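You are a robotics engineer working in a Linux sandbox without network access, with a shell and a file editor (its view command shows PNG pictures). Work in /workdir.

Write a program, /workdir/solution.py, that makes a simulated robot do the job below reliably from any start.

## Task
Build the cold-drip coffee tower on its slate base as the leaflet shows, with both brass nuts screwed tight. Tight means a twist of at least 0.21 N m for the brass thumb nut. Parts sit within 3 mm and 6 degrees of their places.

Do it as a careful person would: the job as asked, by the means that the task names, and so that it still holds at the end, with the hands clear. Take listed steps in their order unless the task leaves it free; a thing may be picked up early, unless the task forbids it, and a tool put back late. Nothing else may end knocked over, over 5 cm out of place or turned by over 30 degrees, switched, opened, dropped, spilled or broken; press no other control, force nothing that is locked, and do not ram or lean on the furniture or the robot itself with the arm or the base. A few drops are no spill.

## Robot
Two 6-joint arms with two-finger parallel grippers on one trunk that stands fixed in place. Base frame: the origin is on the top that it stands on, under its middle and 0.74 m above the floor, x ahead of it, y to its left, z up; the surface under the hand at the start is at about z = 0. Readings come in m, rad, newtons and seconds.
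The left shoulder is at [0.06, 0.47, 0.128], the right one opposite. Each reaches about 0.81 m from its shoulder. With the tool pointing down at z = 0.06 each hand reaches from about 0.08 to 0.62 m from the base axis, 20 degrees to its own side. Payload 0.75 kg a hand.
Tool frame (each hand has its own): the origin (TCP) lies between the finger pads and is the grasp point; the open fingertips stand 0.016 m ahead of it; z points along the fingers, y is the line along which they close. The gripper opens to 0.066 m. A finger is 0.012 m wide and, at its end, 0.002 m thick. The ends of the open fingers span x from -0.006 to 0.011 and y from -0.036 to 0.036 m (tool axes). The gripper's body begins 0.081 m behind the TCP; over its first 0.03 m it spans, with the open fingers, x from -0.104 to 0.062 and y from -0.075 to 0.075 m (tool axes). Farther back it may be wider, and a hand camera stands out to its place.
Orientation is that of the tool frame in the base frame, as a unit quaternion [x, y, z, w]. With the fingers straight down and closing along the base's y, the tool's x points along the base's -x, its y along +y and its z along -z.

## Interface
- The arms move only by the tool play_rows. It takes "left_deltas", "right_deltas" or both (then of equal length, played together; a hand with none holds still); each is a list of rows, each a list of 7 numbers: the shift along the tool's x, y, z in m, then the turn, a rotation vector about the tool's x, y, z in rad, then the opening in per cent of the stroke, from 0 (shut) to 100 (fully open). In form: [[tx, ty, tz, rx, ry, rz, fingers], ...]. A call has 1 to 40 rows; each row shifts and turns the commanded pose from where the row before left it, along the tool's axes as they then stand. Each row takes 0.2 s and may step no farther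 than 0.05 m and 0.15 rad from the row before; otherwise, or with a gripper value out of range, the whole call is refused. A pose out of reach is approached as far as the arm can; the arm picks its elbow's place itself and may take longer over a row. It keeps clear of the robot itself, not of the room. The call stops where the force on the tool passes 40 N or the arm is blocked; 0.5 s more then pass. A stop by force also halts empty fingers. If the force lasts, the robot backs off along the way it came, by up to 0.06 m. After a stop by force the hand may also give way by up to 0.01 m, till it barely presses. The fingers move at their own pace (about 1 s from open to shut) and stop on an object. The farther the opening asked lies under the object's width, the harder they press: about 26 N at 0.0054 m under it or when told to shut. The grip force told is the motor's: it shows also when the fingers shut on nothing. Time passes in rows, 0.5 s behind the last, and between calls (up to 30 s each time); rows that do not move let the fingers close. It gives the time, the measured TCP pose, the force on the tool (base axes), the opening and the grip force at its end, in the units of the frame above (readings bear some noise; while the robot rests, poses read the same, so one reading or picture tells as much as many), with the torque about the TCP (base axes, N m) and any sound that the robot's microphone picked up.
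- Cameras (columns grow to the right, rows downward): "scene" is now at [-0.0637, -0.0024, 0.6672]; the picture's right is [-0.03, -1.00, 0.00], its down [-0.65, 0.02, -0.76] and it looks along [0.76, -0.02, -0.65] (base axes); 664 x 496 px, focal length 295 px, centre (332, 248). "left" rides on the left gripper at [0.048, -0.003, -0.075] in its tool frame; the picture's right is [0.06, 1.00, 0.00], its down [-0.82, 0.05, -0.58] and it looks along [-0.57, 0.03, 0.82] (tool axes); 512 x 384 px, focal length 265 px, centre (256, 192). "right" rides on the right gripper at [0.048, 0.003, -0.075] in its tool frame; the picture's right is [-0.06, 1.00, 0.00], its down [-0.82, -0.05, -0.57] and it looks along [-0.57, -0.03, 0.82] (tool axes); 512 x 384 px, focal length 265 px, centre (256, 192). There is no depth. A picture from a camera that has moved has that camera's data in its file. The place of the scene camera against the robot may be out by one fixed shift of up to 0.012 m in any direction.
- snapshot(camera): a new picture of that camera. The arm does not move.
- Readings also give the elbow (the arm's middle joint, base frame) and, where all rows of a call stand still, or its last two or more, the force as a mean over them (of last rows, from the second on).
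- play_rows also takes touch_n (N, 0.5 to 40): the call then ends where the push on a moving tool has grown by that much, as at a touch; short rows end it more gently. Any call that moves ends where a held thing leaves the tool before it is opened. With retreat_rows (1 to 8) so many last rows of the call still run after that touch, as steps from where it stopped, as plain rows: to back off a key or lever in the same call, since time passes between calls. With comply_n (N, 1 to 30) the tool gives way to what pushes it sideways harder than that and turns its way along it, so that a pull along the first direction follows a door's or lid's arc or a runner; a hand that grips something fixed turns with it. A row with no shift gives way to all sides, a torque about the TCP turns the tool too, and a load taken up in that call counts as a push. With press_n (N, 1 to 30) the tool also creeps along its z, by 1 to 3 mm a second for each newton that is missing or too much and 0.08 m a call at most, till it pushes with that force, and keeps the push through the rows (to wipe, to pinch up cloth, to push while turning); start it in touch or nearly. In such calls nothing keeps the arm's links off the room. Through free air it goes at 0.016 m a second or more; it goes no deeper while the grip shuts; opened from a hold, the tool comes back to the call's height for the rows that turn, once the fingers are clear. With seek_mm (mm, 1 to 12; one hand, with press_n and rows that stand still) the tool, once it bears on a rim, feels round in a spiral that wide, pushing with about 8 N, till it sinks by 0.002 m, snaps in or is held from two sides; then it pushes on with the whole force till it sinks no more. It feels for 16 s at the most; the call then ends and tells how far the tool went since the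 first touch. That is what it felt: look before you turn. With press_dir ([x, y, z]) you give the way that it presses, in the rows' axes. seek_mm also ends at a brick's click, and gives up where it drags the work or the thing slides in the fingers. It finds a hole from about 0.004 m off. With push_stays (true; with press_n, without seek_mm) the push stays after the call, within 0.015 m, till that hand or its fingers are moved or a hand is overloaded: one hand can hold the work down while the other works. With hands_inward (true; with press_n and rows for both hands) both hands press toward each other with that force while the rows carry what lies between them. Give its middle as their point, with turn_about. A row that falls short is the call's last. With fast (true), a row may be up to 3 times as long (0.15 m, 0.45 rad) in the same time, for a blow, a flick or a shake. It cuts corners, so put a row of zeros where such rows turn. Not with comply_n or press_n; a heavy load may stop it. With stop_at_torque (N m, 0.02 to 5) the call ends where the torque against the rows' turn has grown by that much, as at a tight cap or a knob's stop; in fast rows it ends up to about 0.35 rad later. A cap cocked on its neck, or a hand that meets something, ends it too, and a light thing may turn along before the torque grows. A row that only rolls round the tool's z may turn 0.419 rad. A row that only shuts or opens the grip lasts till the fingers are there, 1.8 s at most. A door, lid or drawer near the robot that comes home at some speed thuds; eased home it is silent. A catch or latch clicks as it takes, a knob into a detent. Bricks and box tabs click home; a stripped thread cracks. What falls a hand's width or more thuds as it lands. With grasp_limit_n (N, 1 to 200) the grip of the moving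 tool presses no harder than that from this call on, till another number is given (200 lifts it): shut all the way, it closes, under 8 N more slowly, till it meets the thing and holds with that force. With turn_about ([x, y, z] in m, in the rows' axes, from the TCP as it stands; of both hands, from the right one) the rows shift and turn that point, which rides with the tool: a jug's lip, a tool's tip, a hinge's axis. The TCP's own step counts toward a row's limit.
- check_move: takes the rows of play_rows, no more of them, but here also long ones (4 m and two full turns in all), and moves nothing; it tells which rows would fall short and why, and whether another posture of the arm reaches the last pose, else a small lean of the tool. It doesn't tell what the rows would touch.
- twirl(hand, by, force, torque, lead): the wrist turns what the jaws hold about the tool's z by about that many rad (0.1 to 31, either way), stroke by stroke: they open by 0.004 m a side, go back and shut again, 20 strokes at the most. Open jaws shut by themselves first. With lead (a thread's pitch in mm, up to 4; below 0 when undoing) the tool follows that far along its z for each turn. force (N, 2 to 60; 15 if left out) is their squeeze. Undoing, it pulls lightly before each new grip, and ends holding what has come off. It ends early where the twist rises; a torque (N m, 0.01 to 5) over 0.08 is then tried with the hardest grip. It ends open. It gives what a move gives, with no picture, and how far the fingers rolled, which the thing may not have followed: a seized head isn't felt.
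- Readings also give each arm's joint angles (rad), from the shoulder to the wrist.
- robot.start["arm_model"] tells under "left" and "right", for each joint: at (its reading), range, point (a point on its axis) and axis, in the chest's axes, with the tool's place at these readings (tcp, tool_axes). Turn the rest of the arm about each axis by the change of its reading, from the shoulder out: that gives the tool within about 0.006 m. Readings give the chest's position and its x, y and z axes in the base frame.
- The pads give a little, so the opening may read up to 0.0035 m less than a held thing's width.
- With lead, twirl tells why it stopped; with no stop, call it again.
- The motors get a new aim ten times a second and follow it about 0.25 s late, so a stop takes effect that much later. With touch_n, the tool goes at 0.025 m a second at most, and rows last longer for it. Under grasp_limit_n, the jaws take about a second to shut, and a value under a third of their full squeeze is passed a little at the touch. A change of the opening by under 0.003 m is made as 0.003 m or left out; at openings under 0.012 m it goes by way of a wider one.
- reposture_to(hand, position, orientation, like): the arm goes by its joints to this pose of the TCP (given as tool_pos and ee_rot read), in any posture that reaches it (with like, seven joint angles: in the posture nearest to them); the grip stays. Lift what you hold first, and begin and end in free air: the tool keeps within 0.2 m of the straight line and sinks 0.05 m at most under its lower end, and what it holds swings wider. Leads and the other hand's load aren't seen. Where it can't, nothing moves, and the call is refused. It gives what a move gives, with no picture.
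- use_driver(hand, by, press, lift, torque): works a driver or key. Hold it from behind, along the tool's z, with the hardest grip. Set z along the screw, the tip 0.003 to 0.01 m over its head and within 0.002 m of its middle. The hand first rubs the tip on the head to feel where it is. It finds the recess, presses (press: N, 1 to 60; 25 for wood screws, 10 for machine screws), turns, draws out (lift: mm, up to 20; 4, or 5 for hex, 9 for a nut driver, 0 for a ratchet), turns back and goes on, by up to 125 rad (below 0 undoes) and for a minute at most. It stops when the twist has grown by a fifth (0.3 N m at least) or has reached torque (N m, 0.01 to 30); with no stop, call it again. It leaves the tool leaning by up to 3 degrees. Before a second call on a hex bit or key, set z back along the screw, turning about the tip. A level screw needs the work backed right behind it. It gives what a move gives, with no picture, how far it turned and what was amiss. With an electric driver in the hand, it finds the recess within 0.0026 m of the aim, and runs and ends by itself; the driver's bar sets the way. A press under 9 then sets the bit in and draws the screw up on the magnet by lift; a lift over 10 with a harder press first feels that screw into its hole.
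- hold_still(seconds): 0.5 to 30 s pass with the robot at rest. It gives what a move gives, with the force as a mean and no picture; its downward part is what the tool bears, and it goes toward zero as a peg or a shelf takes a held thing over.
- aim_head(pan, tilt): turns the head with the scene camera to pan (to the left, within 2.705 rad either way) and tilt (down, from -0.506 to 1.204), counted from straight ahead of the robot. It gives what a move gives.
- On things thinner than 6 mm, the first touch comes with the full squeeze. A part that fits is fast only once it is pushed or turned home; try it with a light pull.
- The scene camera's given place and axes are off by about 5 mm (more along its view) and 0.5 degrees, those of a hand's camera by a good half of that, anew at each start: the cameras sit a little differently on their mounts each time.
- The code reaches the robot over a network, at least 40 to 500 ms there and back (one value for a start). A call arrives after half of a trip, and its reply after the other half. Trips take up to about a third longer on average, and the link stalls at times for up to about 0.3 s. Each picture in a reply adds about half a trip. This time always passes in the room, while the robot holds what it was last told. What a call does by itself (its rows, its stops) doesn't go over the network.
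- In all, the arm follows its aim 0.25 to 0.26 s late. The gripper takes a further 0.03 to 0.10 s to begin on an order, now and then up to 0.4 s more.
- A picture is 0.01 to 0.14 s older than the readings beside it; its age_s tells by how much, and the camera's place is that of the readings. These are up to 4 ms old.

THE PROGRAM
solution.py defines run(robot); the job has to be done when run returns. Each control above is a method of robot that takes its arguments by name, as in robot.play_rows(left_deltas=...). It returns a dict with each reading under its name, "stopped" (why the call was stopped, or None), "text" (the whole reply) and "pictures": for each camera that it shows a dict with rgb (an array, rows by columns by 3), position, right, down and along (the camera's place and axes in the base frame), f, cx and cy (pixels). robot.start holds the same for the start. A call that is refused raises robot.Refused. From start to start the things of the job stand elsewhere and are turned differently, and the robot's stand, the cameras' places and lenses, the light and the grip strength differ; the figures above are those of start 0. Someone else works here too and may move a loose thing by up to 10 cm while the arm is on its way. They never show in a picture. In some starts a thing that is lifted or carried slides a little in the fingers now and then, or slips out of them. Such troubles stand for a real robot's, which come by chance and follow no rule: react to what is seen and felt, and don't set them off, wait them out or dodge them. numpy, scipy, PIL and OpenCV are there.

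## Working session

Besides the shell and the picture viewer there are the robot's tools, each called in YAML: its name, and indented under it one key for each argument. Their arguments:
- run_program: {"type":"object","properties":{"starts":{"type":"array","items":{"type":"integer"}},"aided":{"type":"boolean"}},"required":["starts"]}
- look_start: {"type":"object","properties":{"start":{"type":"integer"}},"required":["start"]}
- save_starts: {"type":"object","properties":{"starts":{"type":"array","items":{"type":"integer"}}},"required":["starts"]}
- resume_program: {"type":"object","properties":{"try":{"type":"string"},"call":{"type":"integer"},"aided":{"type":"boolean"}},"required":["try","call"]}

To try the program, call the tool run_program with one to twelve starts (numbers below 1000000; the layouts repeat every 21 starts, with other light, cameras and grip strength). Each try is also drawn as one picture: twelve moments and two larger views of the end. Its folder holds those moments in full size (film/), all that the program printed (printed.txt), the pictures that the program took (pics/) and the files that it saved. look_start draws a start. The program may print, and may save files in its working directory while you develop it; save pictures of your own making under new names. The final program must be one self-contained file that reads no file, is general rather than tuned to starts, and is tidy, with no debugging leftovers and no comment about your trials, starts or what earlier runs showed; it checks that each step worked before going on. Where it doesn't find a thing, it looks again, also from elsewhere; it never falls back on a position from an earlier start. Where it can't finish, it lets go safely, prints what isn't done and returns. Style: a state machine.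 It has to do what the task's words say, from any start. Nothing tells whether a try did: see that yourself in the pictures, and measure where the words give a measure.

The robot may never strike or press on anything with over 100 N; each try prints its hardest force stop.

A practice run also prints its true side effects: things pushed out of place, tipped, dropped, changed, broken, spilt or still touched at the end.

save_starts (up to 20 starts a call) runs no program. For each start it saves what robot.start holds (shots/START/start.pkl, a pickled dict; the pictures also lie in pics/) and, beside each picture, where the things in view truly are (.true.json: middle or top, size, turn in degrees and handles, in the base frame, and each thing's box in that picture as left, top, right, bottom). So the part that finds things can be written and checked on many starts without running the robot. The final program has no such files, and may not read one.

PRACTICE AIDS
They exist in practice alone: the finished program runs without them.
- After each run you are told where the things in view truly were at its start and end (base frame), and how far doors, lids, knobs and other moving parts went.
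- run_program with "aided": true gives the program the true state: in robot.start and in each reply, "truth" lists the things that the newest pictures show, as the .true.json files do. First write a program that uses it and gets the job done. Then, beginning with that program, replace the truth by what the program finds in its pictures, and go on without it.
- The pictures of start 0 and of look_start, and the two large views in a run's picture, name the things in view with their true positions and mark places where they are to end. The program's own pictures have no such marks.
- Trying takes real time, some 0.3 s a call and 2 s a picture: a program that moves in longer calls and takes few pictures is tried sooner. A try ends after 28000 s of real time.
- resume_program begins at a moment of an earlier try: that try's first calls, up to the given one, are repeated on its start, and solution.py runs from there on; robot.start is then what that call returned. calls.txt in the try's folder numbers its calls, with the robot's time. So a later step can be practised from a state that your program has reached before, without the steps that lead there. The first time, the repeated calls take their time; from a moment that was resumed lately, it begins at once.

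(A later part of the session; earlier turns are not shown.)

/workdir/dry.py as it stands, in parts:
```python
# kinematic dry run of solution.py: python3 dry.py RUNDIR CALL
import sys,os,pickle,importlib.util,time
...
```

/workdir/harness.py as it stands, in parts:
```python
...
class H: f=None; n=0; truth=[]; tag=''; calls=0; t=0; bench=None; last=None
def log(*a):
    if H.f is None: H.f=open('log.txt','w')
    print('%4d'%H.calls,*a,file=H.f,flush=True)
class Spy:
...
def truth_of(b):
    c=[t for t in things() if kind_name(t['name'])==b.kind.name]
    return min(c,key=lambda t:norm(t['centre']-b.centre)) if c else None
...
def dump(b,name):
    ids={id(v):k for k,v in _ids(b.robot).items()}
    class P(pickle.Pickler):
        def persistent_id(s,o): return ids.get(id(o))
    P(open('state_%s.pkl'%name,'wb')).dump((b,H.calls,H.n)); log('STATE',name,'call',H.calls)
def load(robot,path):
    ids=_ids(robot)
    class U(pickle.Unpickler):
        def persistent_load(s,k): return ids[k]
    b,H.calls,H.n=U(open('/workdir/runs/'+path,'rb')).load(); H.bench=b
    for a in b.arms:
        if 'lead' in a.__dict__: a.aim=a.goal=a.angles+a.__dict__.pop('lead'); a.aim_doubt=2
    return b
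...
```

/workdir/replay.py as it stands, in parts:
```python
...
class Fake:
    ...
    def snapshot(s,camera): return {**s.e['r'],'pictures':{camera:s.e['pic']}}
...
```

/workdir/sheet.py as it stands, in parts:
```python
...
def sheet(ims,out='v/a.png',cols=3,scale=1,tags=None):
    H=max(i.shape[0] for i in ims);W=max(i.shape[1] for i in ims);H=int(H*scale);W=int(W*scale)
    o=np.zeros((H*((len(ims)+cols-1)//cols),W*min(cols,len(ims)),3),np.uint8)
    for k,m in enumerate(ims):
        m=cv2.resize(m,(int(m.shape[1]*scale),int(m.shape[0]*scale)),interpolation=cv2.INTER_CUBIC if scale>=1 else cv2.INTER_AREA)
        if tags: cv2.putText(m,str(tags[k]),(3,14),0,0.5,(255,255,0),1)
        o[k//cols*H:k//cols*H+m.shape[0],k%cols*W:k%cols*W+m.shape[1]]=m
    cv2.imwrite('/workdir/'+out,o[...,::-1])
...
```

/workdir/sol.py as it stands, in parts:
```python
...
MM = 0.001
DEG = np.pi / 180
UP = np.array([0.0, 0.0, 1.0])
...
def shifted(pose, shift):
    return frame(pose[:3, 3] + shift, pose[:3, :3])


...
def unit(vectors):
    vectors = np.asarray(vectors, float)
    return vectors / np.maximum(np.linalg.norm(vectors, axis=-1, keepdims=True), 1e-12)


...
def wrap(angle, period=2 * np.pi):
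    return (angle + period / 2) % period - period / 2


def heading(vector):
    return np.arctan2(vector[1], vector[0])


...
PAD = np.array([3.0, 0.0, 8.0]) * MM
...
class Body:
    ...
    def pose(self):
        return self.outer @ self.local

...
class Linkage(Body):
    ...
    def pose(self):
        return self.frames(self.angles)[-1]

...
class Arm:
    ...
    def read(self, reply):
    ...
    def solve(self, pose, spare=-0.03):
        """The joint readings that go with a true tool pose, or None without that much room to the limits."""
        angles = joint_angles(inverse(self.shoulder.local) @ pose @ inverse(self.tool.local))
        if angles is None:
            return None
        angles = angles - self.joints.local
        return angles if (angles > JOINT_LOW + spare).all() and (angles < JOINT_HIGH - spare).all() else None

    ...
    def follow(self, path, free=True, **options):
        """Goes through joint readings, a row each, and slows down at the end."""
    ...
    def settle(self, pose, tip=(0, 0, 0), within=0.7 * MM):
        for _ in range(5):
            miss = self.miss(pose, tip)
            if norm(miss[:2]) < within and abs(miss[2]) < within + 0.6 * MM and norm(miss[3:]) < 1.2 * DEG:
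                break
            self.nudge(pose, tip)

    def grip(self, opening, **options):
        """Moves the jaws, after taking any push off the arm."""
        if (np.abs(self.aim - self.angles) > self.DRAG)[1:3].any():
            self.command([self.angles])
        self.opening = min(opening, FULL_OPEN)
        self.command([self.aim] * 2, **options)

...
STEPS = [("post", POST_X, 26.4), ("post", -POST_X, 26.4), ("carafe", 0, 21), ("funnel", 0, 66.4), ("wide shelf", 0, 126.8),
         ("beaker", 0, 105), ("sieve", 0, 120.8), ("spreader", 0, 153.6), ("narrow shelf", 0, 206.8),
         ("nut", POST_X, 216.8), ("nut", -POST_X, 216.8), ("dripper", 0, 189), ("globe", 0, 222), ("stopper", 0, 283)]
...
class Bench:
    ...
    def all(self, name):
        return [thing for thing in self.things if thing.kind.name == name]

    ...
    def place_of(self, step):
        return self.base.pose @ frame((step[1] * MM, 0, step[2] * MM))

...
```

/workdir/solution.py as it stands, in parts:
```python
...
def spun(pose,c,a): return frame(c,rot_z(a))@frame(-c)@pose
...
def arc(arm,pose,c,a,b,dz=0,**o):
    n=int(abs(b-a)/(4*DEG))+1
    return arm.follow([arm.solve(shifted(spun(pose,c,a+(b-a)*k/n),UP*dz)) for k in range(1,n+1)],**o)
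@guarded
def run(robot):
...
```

View /workdir/runs/023_start9/film.png

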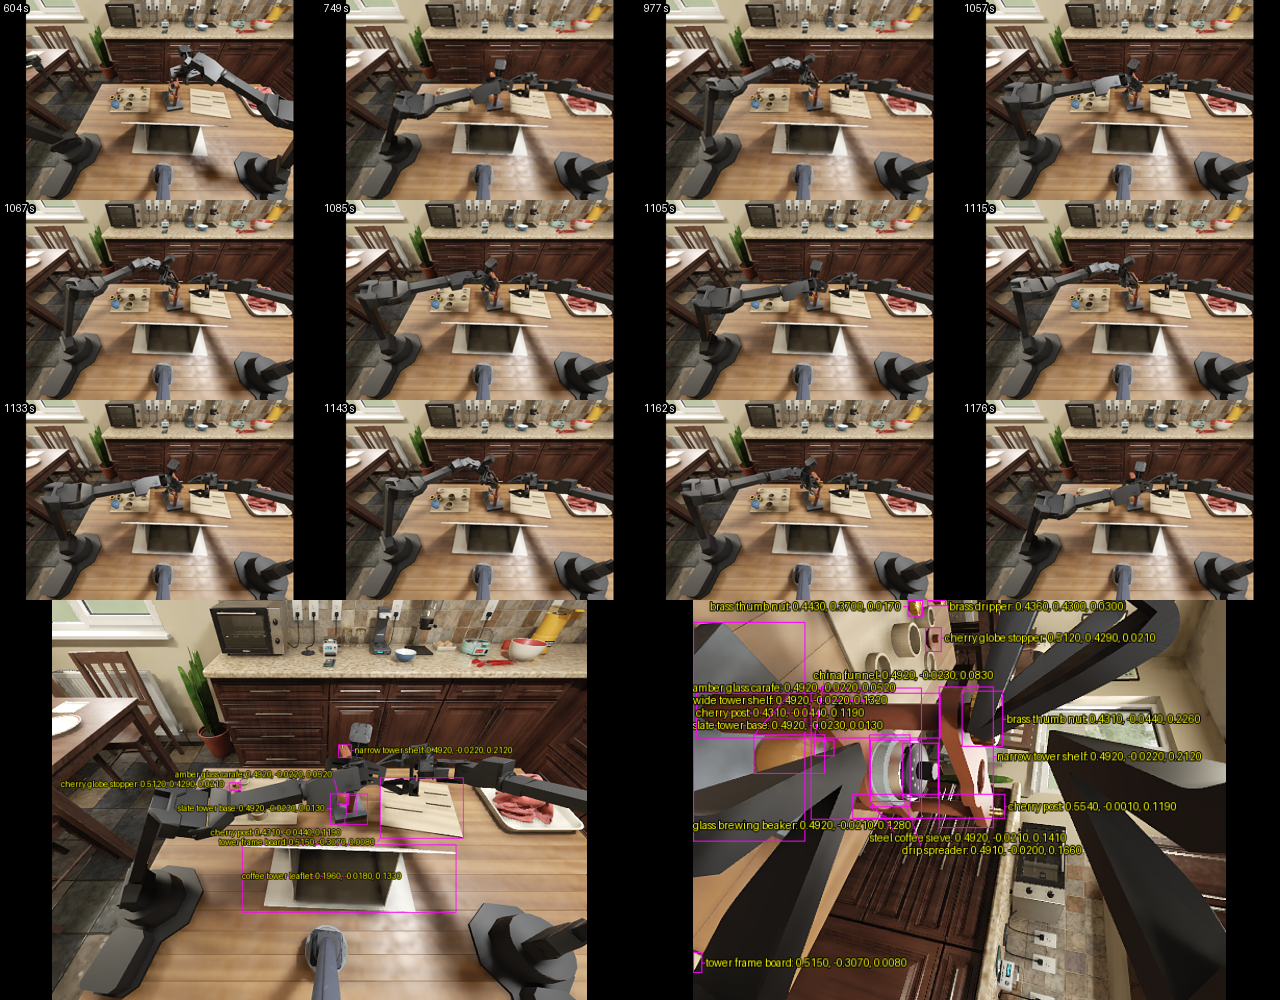

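View /workdir/start0/pics/000_scene.png

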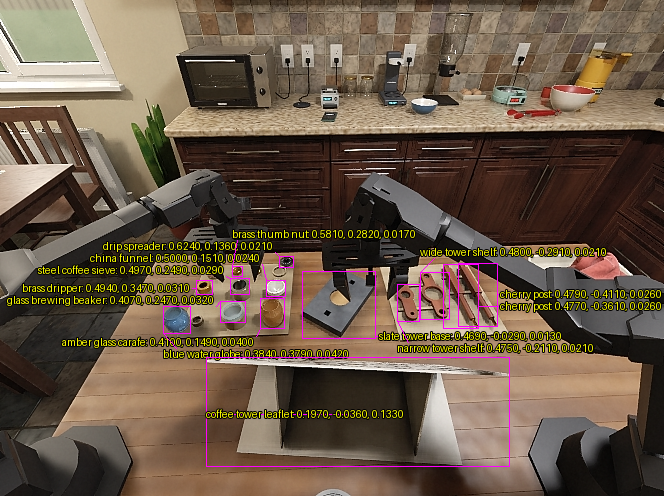

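```bash
cd /workdir && cp solution.py nut3.py && python3 - <<'E'
s=open('solution.py').read()
i=s.index('@guarded')
s=s[:i]+'''def slow(arm,pose,c,a,b,dz=0,per=1,**o):
    n=int(abs(b-a)/(per*DEG))+1
    return arm.follow([arm.solve(shifted(spun(pose,c,a+(b-a)*k/n),UP*dz)) for k in range(1,n+1)],**o)
@guarded
def run(robot):
    b=load(robot,'023_start9/state_21.pkl'); arm=b.arms[0]; step=STEPS[10]; H.tag='nut'; nut=arm.load
    def tell(s):
        robot.snapshot(camera='scene'); t=truth_of(nut); P=[truth_of(p) for p in b.all('post')]
        log(s,'tool %.1f'%(heading(arm.pose[:,1])/DEG),'w %.1f'%(arm.width*1e3),'true',t['centre'],'rel',t['yaw']-P[1]['yaw'],t['tilt'],'F',arm.reply['left_force'],'T',arm.reply['left_wrist_torque'],'post',[(p['tilt'],p['yaw']) for p in P],'base',truth_of(b.base)['centre'][:2],truth_of(b.base)['yaw'])
    place=b.place_of(step); c=place[:3,3]; p0,sw=arm.p0,arm.sw
    fwd=unit(p0[:3,2]*(1,1,0))
    for k,tq in zip(range(21,25),(0.05,0.08,0.12,0.12)):
        p=shifted(p0,-UP*k*.3*MM+fwd*6*MM); arm.settle(p,PAD,1*MM); arm.grip(0)
        arc(arm,p,c,0,sw,-2*MM,free=False,stop_at_torque=tq); tell((k,tq))
        a=wrap(heading(arm.pose[:,1])-heading(p[:,1]))
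        if abs(a-sw)>8*DEG and k<24: arc(arm,p,c,a,sw,-2*MM,free=False); a=sw
        arm.grip(40*MM); arc(arm,p,c,a,0)
    tell('seated'); dump(b,'seated')
    a=0
    for tq in (0.1,0.15,0.2,0.25,0.3,0.35,0.4,0.5):
        for at in (0.15,0.75):
            arc(arm,p,c,a,sw*at); arm.settle(spun(p,c,sw*at),PAD,1*MM); arm.grip(0); robot.snapshot(camera='left')
            done=slow(arm,p,c,sw*at,sw*at-16*DEG,0,free=False,stop_at_torque=tq); tell(('tight',tq,at,done))
            a=wrap(heading(arm.pose[:,1])-heading(p[:,1]))
            arm.grip(40*MM); tell('open')
'''
open('solution.py','w').write(s)
E
python3 dry.py runs/023_start9 607 2>&1 | tail -3; tail -5 /tmp/dry/log.txt | cut -c1-200
```

```text
    st,rec=pickle.load(open('/workdir/runs/%s/rec.pkl'%sys.argv[1],'rb')); n=int(sys.argv[2])
                       ~~~~^^^^^^^^^^^^^^^^^^^^^^^^^^^^^^^^^^^^^^^^^^^^^
FileNotFoundError: [Errno 2] No such file or directory: '/workdir/runs/runs/023_start9/rec.pkl'
 558   ! play_rows ['']
 558    nudge rows 8 miss [-1.3 -0.3 10.9 -0.8 -0.7  0.3] z 217.2 F [3.5 2.7 2.1] lead [ 0.3  3.1  0.9 -0.5 -0.4 -0. ]
 559   ! play_rows ['']
 559    nudge rows 8 miss [  1.4  -0.5 -10.9   0.8   0.7  -0.3] z 239.1 F [3.5 2.7 2.1] lead [-0.6 -2.4 -1.6  0.4  0.7 -0. ]
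 560 STATE eight call 560
```

```bash
cd /workdir && cat dry.py; python3 dry.py 023_start9 69 2>&1 | tail -3; grep -v '!' /tmp/dry/log.txt | tail -3 | cut -c1-200
```

```text
# kinematic dry run of solution.py: python3 dry.py RUNDIR CALL
import sys,os,pickle,importlib.util,time
os.makedirs('/tmp/dry',exist_ok=True); sys.path.insert(0,'/workdir')
from sol import *
st,rec=pickle.load(open('/workdir/runs/%s/rec.pkl'%sys.argv[1],'rb')); n=int(sys.argv[2])
class Dry:
    class Refused(Exception): pass
    def __init__(s):
        s.start=dict(st); s.r=dict(st)
        for _,_,r in rec[:n]: s.r.update({k:v for k,v in r.items() if k not in('pictures','truth')})
        s.q={h:np.delete(s.r[h+'_joint angles'],2)*JOINT_SIGNS[h] for h in SHOULDERS}; s.r['text']=''
    def play_rows(s,**k):
        for h in SHOULDERS:
            for row in k.get(h+'_deltas',[]):
                assert norm(row[:3])<=.05 and norm(row[3:6])<=.15 and 0<=row[6]<=100
                s.q[h]=joint_angles(link_frames(s.q[h])[-1]@frame(row[:3],turn(row[3:6]))); s.r[h+'_gripper_width']=max(row[6]*.00066,.027)
            s.r[h+'_joint angles']=np.insert(s.q[h]*JOINT_SIGNS[h],2,0); s.r[h+'_tool_pos']=link_frames(s.q[h])[-1][:3,3]+SHOULDERS[h]
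        return {**s.r,'pictures':{},'stopped':None}
    def __getattr__(s,n): return lambda **k:{**s.r,'stopped':None}
os.chdir('/tmp/dry'); sp=importlib.util.spec_from_file_location('s','/workdir/solution.py'); m=importlib.util.module_from_spec(sp); sp.loader.exec_module(m); t=time.time(); m.run(Dry()); print('dry done %.1f s'%(time.time()-t))
dry done 0.9 s
 838 ('tight', 0.5, 0.75, True) tool 0.1 w 27.0 true [0.431, -0.042, 0.231] rel -8.0 0 F [-4.4, 11.8, -3.8] T [-0.11, -0.06, -0.18] post [(0, -71.0), (0, 16.0)] base [0.493, -0.021] -162.0
 839 grip 40.0 -> 40.0 force 0.1
 840 open tool 0.1 w 40.0 true [0.431, -0.042, 0.231] rel -8.0 0 F [-4.4, 11.8, -3.8] T [-0.11, -0.06, -0.18] post [(0, -71.0), (0, 16.0)] base [0.493, -0.021] -162.0
```

resume_program:
  try: "023_start9"
  call: 607
  aided: true

```text
start 9: the program ran to its end; ended at 1418 s after 177 calls; force stops 0; side effects: none; picture: runs/024_start9/film.png
truly, at the start (base frame, m): slate tower base middle [0.493, -0.021, 0.013], turned -162.0 degrees; cherry post middle [0.502, -0.411, 0.026], turned 86.0 degrees; cherry post middle [0.505, -0.361, 0.026], turned 86.0 degrees; wide tower shelf middle [0.516, -0.292, 0.021], turned 176.0 degrees; narrow tower shelf middle [0.521, -0.212, 0.021], turned 176.0 degrees; amber glass carafe middle [0.406, 0.165, 0.04], turned -115.0 degrees; china funnel middle [0.548, 0.191, 0.023], turned -175.0 degrees; glass brewing beaker middle [0.389, 0.286, 0.032], turned 97.0 degrees; steel coffee sieve middle [0.478, 0.297, 0.029], turned 97.0 degrees; drip spreader middle [0.628, 0.108, 0.013], turned 70.0 degrees; brass dripper middle [0.436, 0.43, 0.03], turned -88.0 degrees; blue water globe middle [0.377, 0.383, 0.043], turned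 97.0 degrees; cherry globe stopper middle [0.512, 0.429, 0.021], turned -93.0 degrees; brass thumb nut middle [0.598, 0.239, 0.017], turned 21.0 degrees; brass thumb nut middle [0.443, 0.37, 0.017], turned 156.0 degrees; coffee tower leaflet middle [0.196, -0.018, 0.133], turned 95.0 degrees
truly, at the end (base frame, m): slate tower base middle [0.493, -0.021, 0.013], turned -162.0 degrees; cherry post middle [0.555, -0.001, 0.119], turned -72.0 degrees; cherry post middle [0.431, -0.041, 0.119], turned 17.0 degrees; wide tower shelf middle [0.493, -0.021, 0.132], turned -161.0 degrees; narrow tower shelf middle [0.492, -0.021, 0.212], turned -162.0 degrees; amber glass carafe middle [0.492, -0.021, 0.052], turned -41.0 degrees; china funnel middle [0.492, -0.022, 0.083], turned -153.0 degrees; glass brewing beaker middle [0.493, -0.021, 0.128], turned -179.0 degrees; steel coffee sieve middle [0.493, -0.02, 0.141], turned 149.0 degrees; drip spreader middle [0.492, -0.02, 0.166], turned 50.0 degrees; brass dripper middle [0.436, 0.43, 0.03], turned -87.0 degrees; blue water globe middle [0.377, 0.383, 0.043], turned 97.0 degrees; cherry globe stopper middle [0.512, 0.429, 0.021], turned -93.0 degrees; brass thumb nut middle [0.431, -0.042, 0.226], turned -35.0 degrees; brass thumb nut middle [0.443, 0.37, 0.017], turned 156.0 degrees; coffee tower leaflet middle [0.196, -0.018, 0.133], turned 95.0 degrees
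```

```bash
cd /workdir; grep -v -e nudge -e 'grip' runs/024_start9/log.txt | sed 's/the commanded pose is now the measured one//; s/base .0.493, -0.021. -162.0//; s/play_rows//' | cut -c1-200
```

```text
 615 (21, 0.05) tool -5.7 w 27.2 true [0.43, -0.042, 0.227] rel -140.0 0 F [-9.3, 5.8, -2.3] T [-0.11, -0.15, 0.17] post [(0, -72.0), (0, 16.0)] 
 621 (22, 0.08) tool -5.3 w 27.2 true [0.43, -0.041, 0.226] rel 133.0 0 F [-5.4, 4.6, -0.8] T [0.02, -0.11, 0.2] post [(0, -72.0), (0, 16.0)] 
 627 (23, 0.12) tool -5.2 w 27.2 true [0.43, -0.041, 0.226] rel 47.0 0 F [-7.2, 5.8, 0.3] T [0.03, -0.05, 0.18] post [(0, -72.0), (0, 16.0)] 
 637 (24, 0.12) tool -5.5 w 26.8 true [0.431, -0.042, 0.226] rel -35.0 0 F [-8.5, 5.8, 0.8] T [0.0, -0.22, 0.29] post [(0, -72.0), (0, 15.0)] 
 640 seated tool 81.3 w 40.0 true [0.431, -0.042, 0.226] rel -36.0 0 F [-4.3, 11.8, -2.4] T [-0.09, -0.07, -0.09] post [(0, -72.0), (0, 16.0)] 
 640 STATE seated call 640
 649   !  ['stopped in row 5 (left hand): the torque grew by the amount asked; ']
 650 ('tight', 0.1, 0.15, False) tool 65.2 w 27.2 true [0.431, -0.042, 0.226] rel -38.0 0 F [0.3, 0.7, 0.2] T [0.04, 0.08, 0.07] post [(0, -72.0), (0, 15.0)] 
 652 open tool 65.5 w 40.4 true [0.431, -0.042, 0.226] rel -38.0 0 F [1.4, -3.3, 2.4] T [0.09, 0.12, 0.13] post [(0, -72.0), (0, 16.0)] 
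 658   !  ['stopped in row 5 (left hand): the torque grew by the amount asked; ']
 659 ('tight', 0.1, 0.75, False) tool 13.4 w 27.2 true [0.431, -0.042, 0.226] rel -39.0 0 F [4.6, -4.5, 3.0] T [0.22, 0.05, 0.04] post [(0, -72.0), (0, 15.0)] 
 661 open tool 13.6 w 40.0 true [0.431, -0.042, 0.226] rel -39.0 0 F [5.3, -5.1, 2.8] T [0.14, 0.04, -0.14] post [(0, -72.0), (0, 16.0)] 
 666   !  ['stopped in row 4 (left hand): the torque grew by the amount asked; ']
 667 ('tight', 0.15, 0.15, False) tool 66.4 w 27.2 true [0.431, -0.042, 0.226] rel -40.0 0 F [0.8, -3.0, 1.0] T [0.05, -0.03, 0.09] post [(0, -72.0), (0, 15.0)] 
 669 open tool 66.5 w 40.4 true [0.431, -0.042, 0.226] rel -40.0 0 F [1.1, -3.6, 1.8] T [0.13, 0.02, 0.07] post [(0, -72.0), (0, 16.0)] 
 675 ('tight', 0.15, 0.75, True) tool 0.9 w 27.2 true [0.43, -0.04, 0.226] rel -43.0 0 F [-7.9, 6.1, 0.1] T [0.01, -0.2, 0.38] post [(0, -72.0), (0, 15.0)] 
 678 open tool 0.7 w 40.4 true [0.431, -0.042, 0.226] rel -42.0 0 F [-1.5, 0.1, -0.8] T [-0.05, -0.06, 0.04] post [(0, -72.0), (0, 16.0)] 
 683   !  ['stopped in row 4 (left hand): the torque grew by the amount asked; ']
 684 ('tight', 0.2, 0.15, False) tool 66.8 w 27.2 true [0.431, -0.042, 0.226] rel -43.0 0 F [-0.8, 1.2, -0.5] T [-0.07, -0.07, 0.06] post [(0, -72.0), (0, 15.0)] 
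 686 open tool 66.9 w 40.0 true [0.431, -0.042, 0.226] rel -43.0 0 F [-2.7, 6.7, -1.3] T [-0.14, 0.04, -0.12] post [(0, -72.0), (0, 16.0)] 
 692 ('tight', 0.2, 0.75, True) tool 0.6 w 27.2 true [0.43, -0.04, 0.226] rel -43.0 1 F [-8.5, 5.0, 0.0] T [-0.02, -0.13, 0.45] post [(0, -73.0), (1, 14.0)] 
 694 open tool -0.0 w 40.0 true [0.431, -0.042, 0.226] rel -43.0 0 F [-4.4, 3.3, -1.5] T [-0.06, 0.01, 0.08] post [(0, -73.0), (0, 16.0)] 
 700 ('tight', 0.25, 0.15, True) tool 52.7 w 27.2 true [0.431, -0.042, 0.226] rel -44.0 0 F [3.8, -7.5, 1.5] T [0.23, 0.0, 0.27] post [(0, -73.0), (0, 15.0)] 
 702 open tool 52.2 w 40.0 true [0.431, -0.042, 0.226] rel -45.0 0 F [4.3, -7.2, 1.1] T [0.04, 0.07, 0.03] post [(0, -73.0), (0, 16.0)] 
 707   !  ['stopped in row 16 (left hand): the torque grew by the amount asked; ']
 708 ('tight', 0.25, 0.75, False) tool 2.6 w 27.2 true [0.43, -0.04, 0.226] rel -45.0 0 F [6.3, -6.6, 3.0] T [0.22, -0.01, -0.05] post [(0, -73.0), (0, 15.0)] 
 710 open tool 2.7 w 40.0 true [0.431, -0.042, 0.226] rel -45.0 0 F [4.9, -4.4, 1.7] T [-0.07, 0.06, 0.04] post [(0, -73.0), (0, 16.0)] 
 718 ('tight', 0.3, 0.15, True) tool 52.9 w 27.2 true [0.431, -0.042, 0.226] rel -46.0 0 F [5.0, -9.9, 1.1] T [0.2, 0.05, 0.26] post [(1, -73.0), (0, 15.0)] 
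 721 open tool 53.0 w 40.0 true [0.431, -0.042, 0.226] rel -46.0 0 F [1.1, -1.1, 0.0] T [-0.06, 0.01, -0.07] post [(0, -73.0), (0, 16.0)] 
 726 ('tight', 0.3, 0.75, True) tool 0.7 w 27.2 true [0.43, -0.039, 0.226] rel -46.0 1 F [-7.8, 6.1, 0.0] T [-0.1, -0.09, 0.42] post [(0, -73.0), (1, 14.0)] 
 729 open tool 0.4 w 40.0 true [0.431, -0.042, 0.226] rel -46.0 0 F [-1.4, 0.5, -1.3] T [-0.06, -0.1, 0.13] post [(0, -73.0), (0, 16.0)] 
 736 ('tight', 0.35, 0.15, True) tool 52.6 w 27.2 true [0.428, -0.039, 0.226] rel -47.0 1 F [1.5, -2.3, 0.1] T [-0.03, -0.06, 0.18] post [(0, -73.0), (1, 15.0)] 
 738 open tool 52.1 w 40.0 true [0.431, -0.042, 0.226] rel -47.0 0 F [2.7, -7.1, 0.1] T [0.21, 0.03, 0.09] post [(0, -72.0), (0, 16.0)] 
 745 ('tight', 0.35, 0.75, True) tool 0.5 w 27.2 true [0.43, -0.04, 0.226] rel -48.0 1 F [-9.0, 6.6, -0.3] T [0.09, -0.2, 0.47] post [(0, -73.0), (1, 14.0)] 
 747 open tool -0.1 w 40.0 true [0.431, -0.042, 0.226] rel -48.0 0 F [-7.9, 6.8, -2.4] T [0.01, -0.1, 0.15] post [(0, -73.0), (0, 16.0)] 
 752 ('tight', 0.4, 0.15, True) tool 53.2 w 26.8 true [0.428, -0.039, 0.226] rel -49.0 1 F [5.6, -11.0, 0.6] T [0.09, 0.02, 0.21] post [(0, -73.0), (1, 15.0)] 
 755 open tool 53.2 w 39.6 true [0.431, -0.042, 0.226] rel -49.0 0 F [3.7, -7.4, 1.7] T [0.16, 0.01, 0.1] post [(0, -72.0), (0, 16.0)] 
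 762 ('tight', 0.4, 0.75, True) tool 0.7 w 27.2 true [0.43, -0.039, 0.226] rel -49.0 1 F [-6.7, 5.2, 1.2] T [0.06, -0.22, 0.46] post [(0, -73.0), (1, 14.0)] 
 765 open tool 0.5 w 40.0 true [0.431, -0.042, 0.226] rel -50.0 0 F [2.7, -2.9, 0.0] T [0.04, 0.11, -0.14] post [(0, -73.0), (0, 17.0)] 
 771 ('tight', 0.5, 0.15, True) tool 53.0 w 27.2 true [0.43, -0.041, 0.226] rel -50.0 0 F [4.9, -10.4, 1.5] T [0.18, 0.05, 0.37] post [(1, -73.0), (0, 14.0)] 
 774 open tool 53.0 w 40.4 true [0.431, -0.042, 0.226] rel -51.0 0 F [-0.1, -0.1, -1.0] T [0.03, 0.11, 0.02] post [(0, -73.0), (0, 16.0)] 
 781 ('tight', 0.5, 0.75, True) tool 0.3 w 27.2 true [0.43, -0.038, 0.226] rel -51.0 1 F [-8.0, 6.4, -0.2] T [0.05, -0.22, 0.43] post [(0, -73.0), (1, 14.0)] 
 784 open tool 0.1 w 40.0 true [0.431, -0.042, 0.226] rel -52.0 0 F [6.7, -5.9, 2.6] T [0.05, 0.0, 0.0] post [(0, -72.0), (0, 17.0)] 
```

```bash
cd /workdir
cp solution.py nut4.py; cat dev.py | head -60; cat runs/010_start1/solution.py; cat sheet.py; python3 - <<'E'
import pickle
L=pickle.load(open('/workdir/runs/010_start1/log.pkl','rb'))
print(len(L),[ (k,type(v).__name__) for k,v in L[0].items()] if isinstance(L[0],dict) else [type(x) for x in L[0]])
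E
```

```text
from kin import *
import pickle,time,json
np.set_printoptions(precision=4,suppress=True,linewidth=200)
rad=np.radians
CAM={'left':(np.array([0.048,-0.003,-0.075]),np.array([[0.06,1,0],[-0.82,0.05,-0.58],[-0.57,0.03,0.82]]).T),
     'right':(np.array([0.048,0.003,-0.075]),np.array([[-0.06,1,0],[-0.82,-0.05,-0.57],[-0.57,-0.03,0.82]]).T)}
class Dev:
    def __init__(s,robot):
        s.rb=robot; s.r=robot.start; s.cmd={h:pose(s.r,h) for h in SH}; s.g={h:100 for h in SH}; s.log=[]; s.n=0
        s.truth={}; s.note(s.r)
    def note(s,r):
        s.r=r
        if 'truth' in r and r['truth']:
            s.things=r['truth']
    def T(s,name,k=0):
        t=s.things
        if isinstance(t,dict): t=t['things']
        return [x for x in t if name in x['name']][k]
    def play(s,h,rr,**k):
        for i in range(0,len(rr),40):
            r=s.rb.play_rows(**{h+'_deltas':rr[i:i+40]},**k); s.note(r)
            ex=[l for l in r['text'].split('\n') if not l.startswith(('left_','right_','time','chest','head','left joints','right joints','truth'))]
            if ex: print('  !',ex)
        return r
    def line(s,h,p,R=None,pad=0,step=0.04,**k):
        p0,R0=s.cmd[h]; R=R0 if R is None else R; p=np.array(p,float)
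        r=s.play(h,rows(p0,R0,p,R,s.g[h],step=step)+[[0]*6+[s.g[h]]]*pad,**k); s.cmd[h]=(p,R); return r
    def joint(s,h,p,R,pad=1):
        p0,R0=s.cmd[h]; qn=q6(s.r,h)
        near=lambda L:min(L,key=lambda q:abs(q-qn).sum())
        a=ik(h,p0,R0); a=near(a) if a else qn; b=near(ik(h,np.array(p),R))
        n=int(np.ceil(max(abs(b-a).max()/0.1,1))); rr=[]
        for i in range(1,n+1):
            p1,R1=fk(h,a+(b-a)*i/n); rr+=rows(p0,R0,p1,R1,s.g[h]); p0,R0=p1,R1
        r=s.play(h,rr+[[0]*6+[s.g[h]]]*pad); s.cmd[h]=(p0,R0); return r
    def grip(s,h,g,**k):
        s.g[h]=g; return s.play(h,[[0]*6+[g]]*2,**k)
    def snap(s,c,tag=''):
        r=s.rb.snapshot(camera=c); 
        if 'truth' in r: s.note({**s.r,'truth':r['truth']})
        s.log.append(dict(cam=c,tag=tag,pic=r['pictures'][c],r={k:v for k,v in s.r.items() if k not in('pictures','text','arm_model')},keys=list(r.keys())))
        return r['pictures'][c]
    def view(s,h,T,dist,R,uv=(256,150)):
        c,Rc=CAM[h]; d=Rc@np.array([(uv[0]-256)/264.7,(uv[1]-192)/264.7,1]); d/=np.linalg.norm(d)
        return np.array(T)-R@(c+d*dist),R
    def save(s): pickle.dump(s.log,open('log.pkl','wb'))
import sys; sys.path.insert(0,'/workdir')
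from dev import *
def pts():
    B=[((-25,-72,-100),(25,72,-71)),((-24,-24,-215),(24,24,-100)),((-104,-23,-132),(-56,23,-92)),((38,-13,-92),(62,13,-72)),((-25,38,-71),(25,57,-35)),((-25,-57,-71),(25,-38,-35)),((-10,33,-35),(12,45,16)),((-10,-45,-35),(12,-33,16))]
    return np.vstack([np.stack(np.meshgrid(*[np.linspace(a,b,int((b-a)/14)+2) for a,b in zip(lo,hi)]),-1).reshape(-1,3) for lo,hi in B])/1000
HP=pts()
ROUND=('carafe','funnel','beaker','sieve','spreader','dripper','globe','stopper','nut')
def run(robot):
    d=Dev(robot); TH={}
    def snap(c,tag):
        d.snap(c,tag)
        for t in d.things:
            k=[k for k in TH if k[0]==t['name'] and np.linalg.norm(np.array(k[1])-t['centre'])<0.01]
            if not k: TH[(t['name'],tuple(t['centre']))]=t
        d.log[-1]['truth']=d.things
    def polar(h,az,r,z,lean,roll):
        d.joint(h,SH[h]*[1,1,0]+[r*np.cos(rad(az)),r*np.sin(rad(az)),z],toolR(rad(az),rad(lean),rad(roll)))
    def clear(p,R):
        P=HP@R.T+p; c=P[:,2].min()-0.008
        for t in TH.values():
            if any(n in t['name'] for n in ROUND):
                c=min(c,np.maximum(np.hypot(*(P[:,:2]-t['centre'][:2]).T)-max(t['size'])/2,P[:,2]-t['foot_top_z'][1]).min())
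            elif 'yaw' in t:
                Q=np.abs((P-t['centre'])@Rz(rad(t['yaw'])))-np.array(t['size'])/2
                c=min(c,Q.max(1).min())
        return c
    def ok(h,p,R):
        s=ik(h,p,R); return s and abs(s[0][3])<1.7 and s[0][2]>0.45 and 0.25<s[0][4]<2.1 and clear(p,R)>0.02
    try:
        for h in SH:
            p,R=d.cmd[h]; d.line(h,[p[0],p[1],0.3],R)
        polar('left',45,.3,.32,0,0); polar('right',-45,.3,.32,0,0)
        d.note(robot.aim_head(pan=0.12,tilt=0.85)); snap('scene','scene')
        for v in ((18,.30,.32,-5,0),(42,.38,.31,0,0),(35,.48,.29,40,-170)): polar('right',*v); snap('right','survey')
        polar('right',-20,.4,.32,30,-170)
        for v in ((-15,.34,.32,35,170),(-25,.5,.29,40,170),(-50,.52,.29,50,170),(-42,.34,.32,-5,0),(-12,.30,.32,-5,0)): polar('left',*v); snap('left','survey')
        h='left'; b=[t for t in TH.values() if 'glassware' in t['name']]
        for t in list(TH.values()):
            n=[n for n in ROUND if n in t['name']]
            if not n or not (t['foot_top_z'][0]<0.004 or t['tilt']>3): continue
            T=np.array(t['centre']); az=azim(h,T)
            for tag,opts in (('high',[(a,l,0.16,110) for l in (15,0,30,45) for a in (0,30,-30)]),
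                             ('low',[(a,l,0.14,v) for l,v in ((50,140),(45,130),(35,120)) for a in (0,25,-25,50,-50,75,-75)])):
                for a,l,dist,v in opts:
                    p,R=d.view(h,T,dist,toolR(az+rad(a),rad(l)),(256,v)); top=np.r_[p[:2],0.19]
                    if ok(h,p,R) and ok(h,top,R):
                        d.joint(h,top,R,pad=0); d.line(h,p,R,pad=1); snap(h,n[0]+' '+tag); d.line(h,top,R); break
    finally:
        d.save(); pickle.dump((robot.start,list(TH.values())),open('start.pkl','wb'))
import sys,pickle,glob,numpy as np,cv2
def load(run,st='*'):
    return pickle.load(open(glob.glob(f'/workdir/runs/{int(run):03d}_start{st}/log.pkl')[0],'rb'))
def sheet(ims,out='v/a.png',cols=3,scale=1,tags=None):
    H=max(i.shape[0] for i in ims);W=max(i.shape[1] for i in ims);H=int(H*scale);W=int(W*scale)
    o=np.zeros((H*((len(ims)+cols-1)//cols),W*min(cols,len(ims)),3),np.uint8)
    for k,m in enumerate(ims):
        m=cv2.resize(m,(int(m.shape[1]*scale),int(m.shape[0]*scale)),interpolation=cv2.INTER_CUBIC if scale>=1 else cv2.INTER_AREA)
        if tags: cv2.putText(m,str(tags[k]),(3,14),0,0.5,(255,255,0),1)
        o[k//cols*H:k//cols*H+m.shape[0],k%cols*W:k%cols*W+m.shape[1]]=m
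    cv2.imwrite('/workdir/'+out,o[...,::-1])
if __name__=='__main__':
    L=load(sys.argv[1]); idx=eval(sys.argv[2]); cols=int(sys.argv[3]) if len(sys.argv)>3 else 3; sc=float(sys.argv[4]) if len(sys.argv)>4 else 1
    idx=[i for i in idx if i<len(L)]
    up=lambda e:np.ascontiguousarray(e['pic']['rgb'][::-1,::-1] if e['pic']['down'][2]>0 else e['pic']['rgb'])
    sheet([up(L[i]) for i in idx],sys.argv[5] if len(sys.argv)>5 else 'v/a.png',cols,sc,[f"{i} {L[i]['tag']}" for i in idx])
9 [('cam', 'str'), ('tag', 'str'), ('pic', 'dict'), ('r', 'dict'), ('keys', 'list'), ('truth', 'list')]
```

```bash
cd /workdir && python3 - <<'E'
import pickle,numpy as np,cv2
ims=[]
for s in range(20):
    st=pickle.load(open(f'shots/{s}/start.pkl','rb')); im=np.ascontiguousarray(st['pictures']['scene']['rgb'][200:480,120:540]); cv2.putText(im,str(s),(3,16),0,.6,(255,255,0),2); ims.append(cv2.resize(im,None,fx=.75,fy=.75,interpolation=cv2.INTER_AREA))
cv2.imwrite('v/a.png',np.vstack([np.hstack(ims[i:i+5]) for i in range(0,20,5)])[...,::-1])
E
```

```text
(no output)
```

View /workdir/v/a.png

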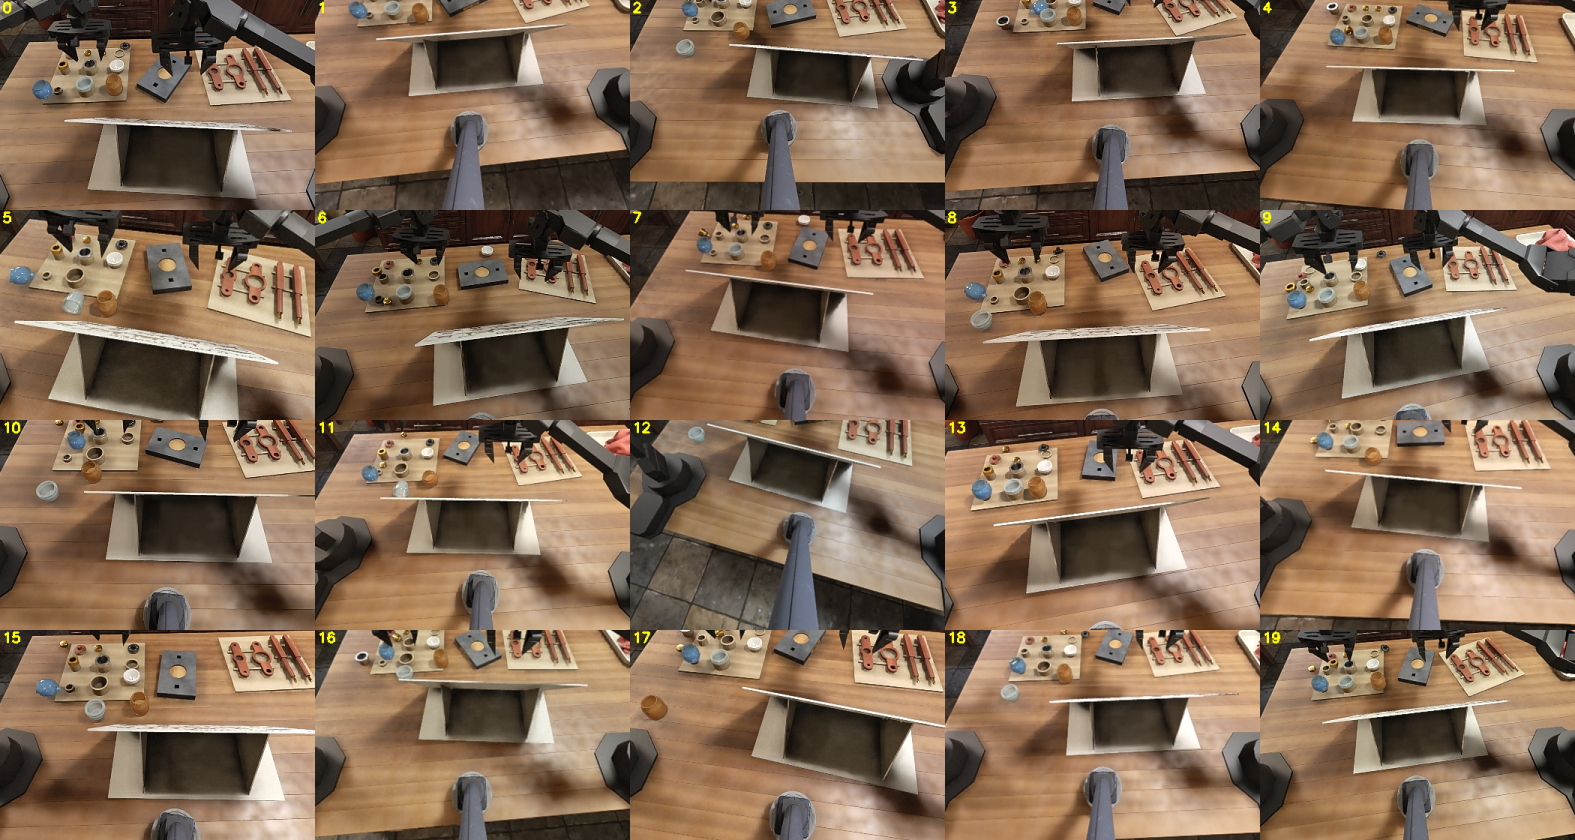

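```bash
cd /workdir && python3 - <<'E'
from sheet import *
L=load(10,5)
print([ (e['cam'],e['tag']) for e in L])
sheet([L[i]['pic']['rgb'][:384,76:588] if i==0 else L[i]['pic']['rgb'] for i in range(9)],cols=3)
E
```

```text
[('scene', 'scene'), ('right', 'survey'), ('right', 'survey'), ('right', 'survey'), ('left', 'survey'), ('left', 'survey'), ('left', 'survey'), ('left', 'survey'), ('left', 'survey'), ('left', 'carafe high'), ('left', 'nut high')]
```

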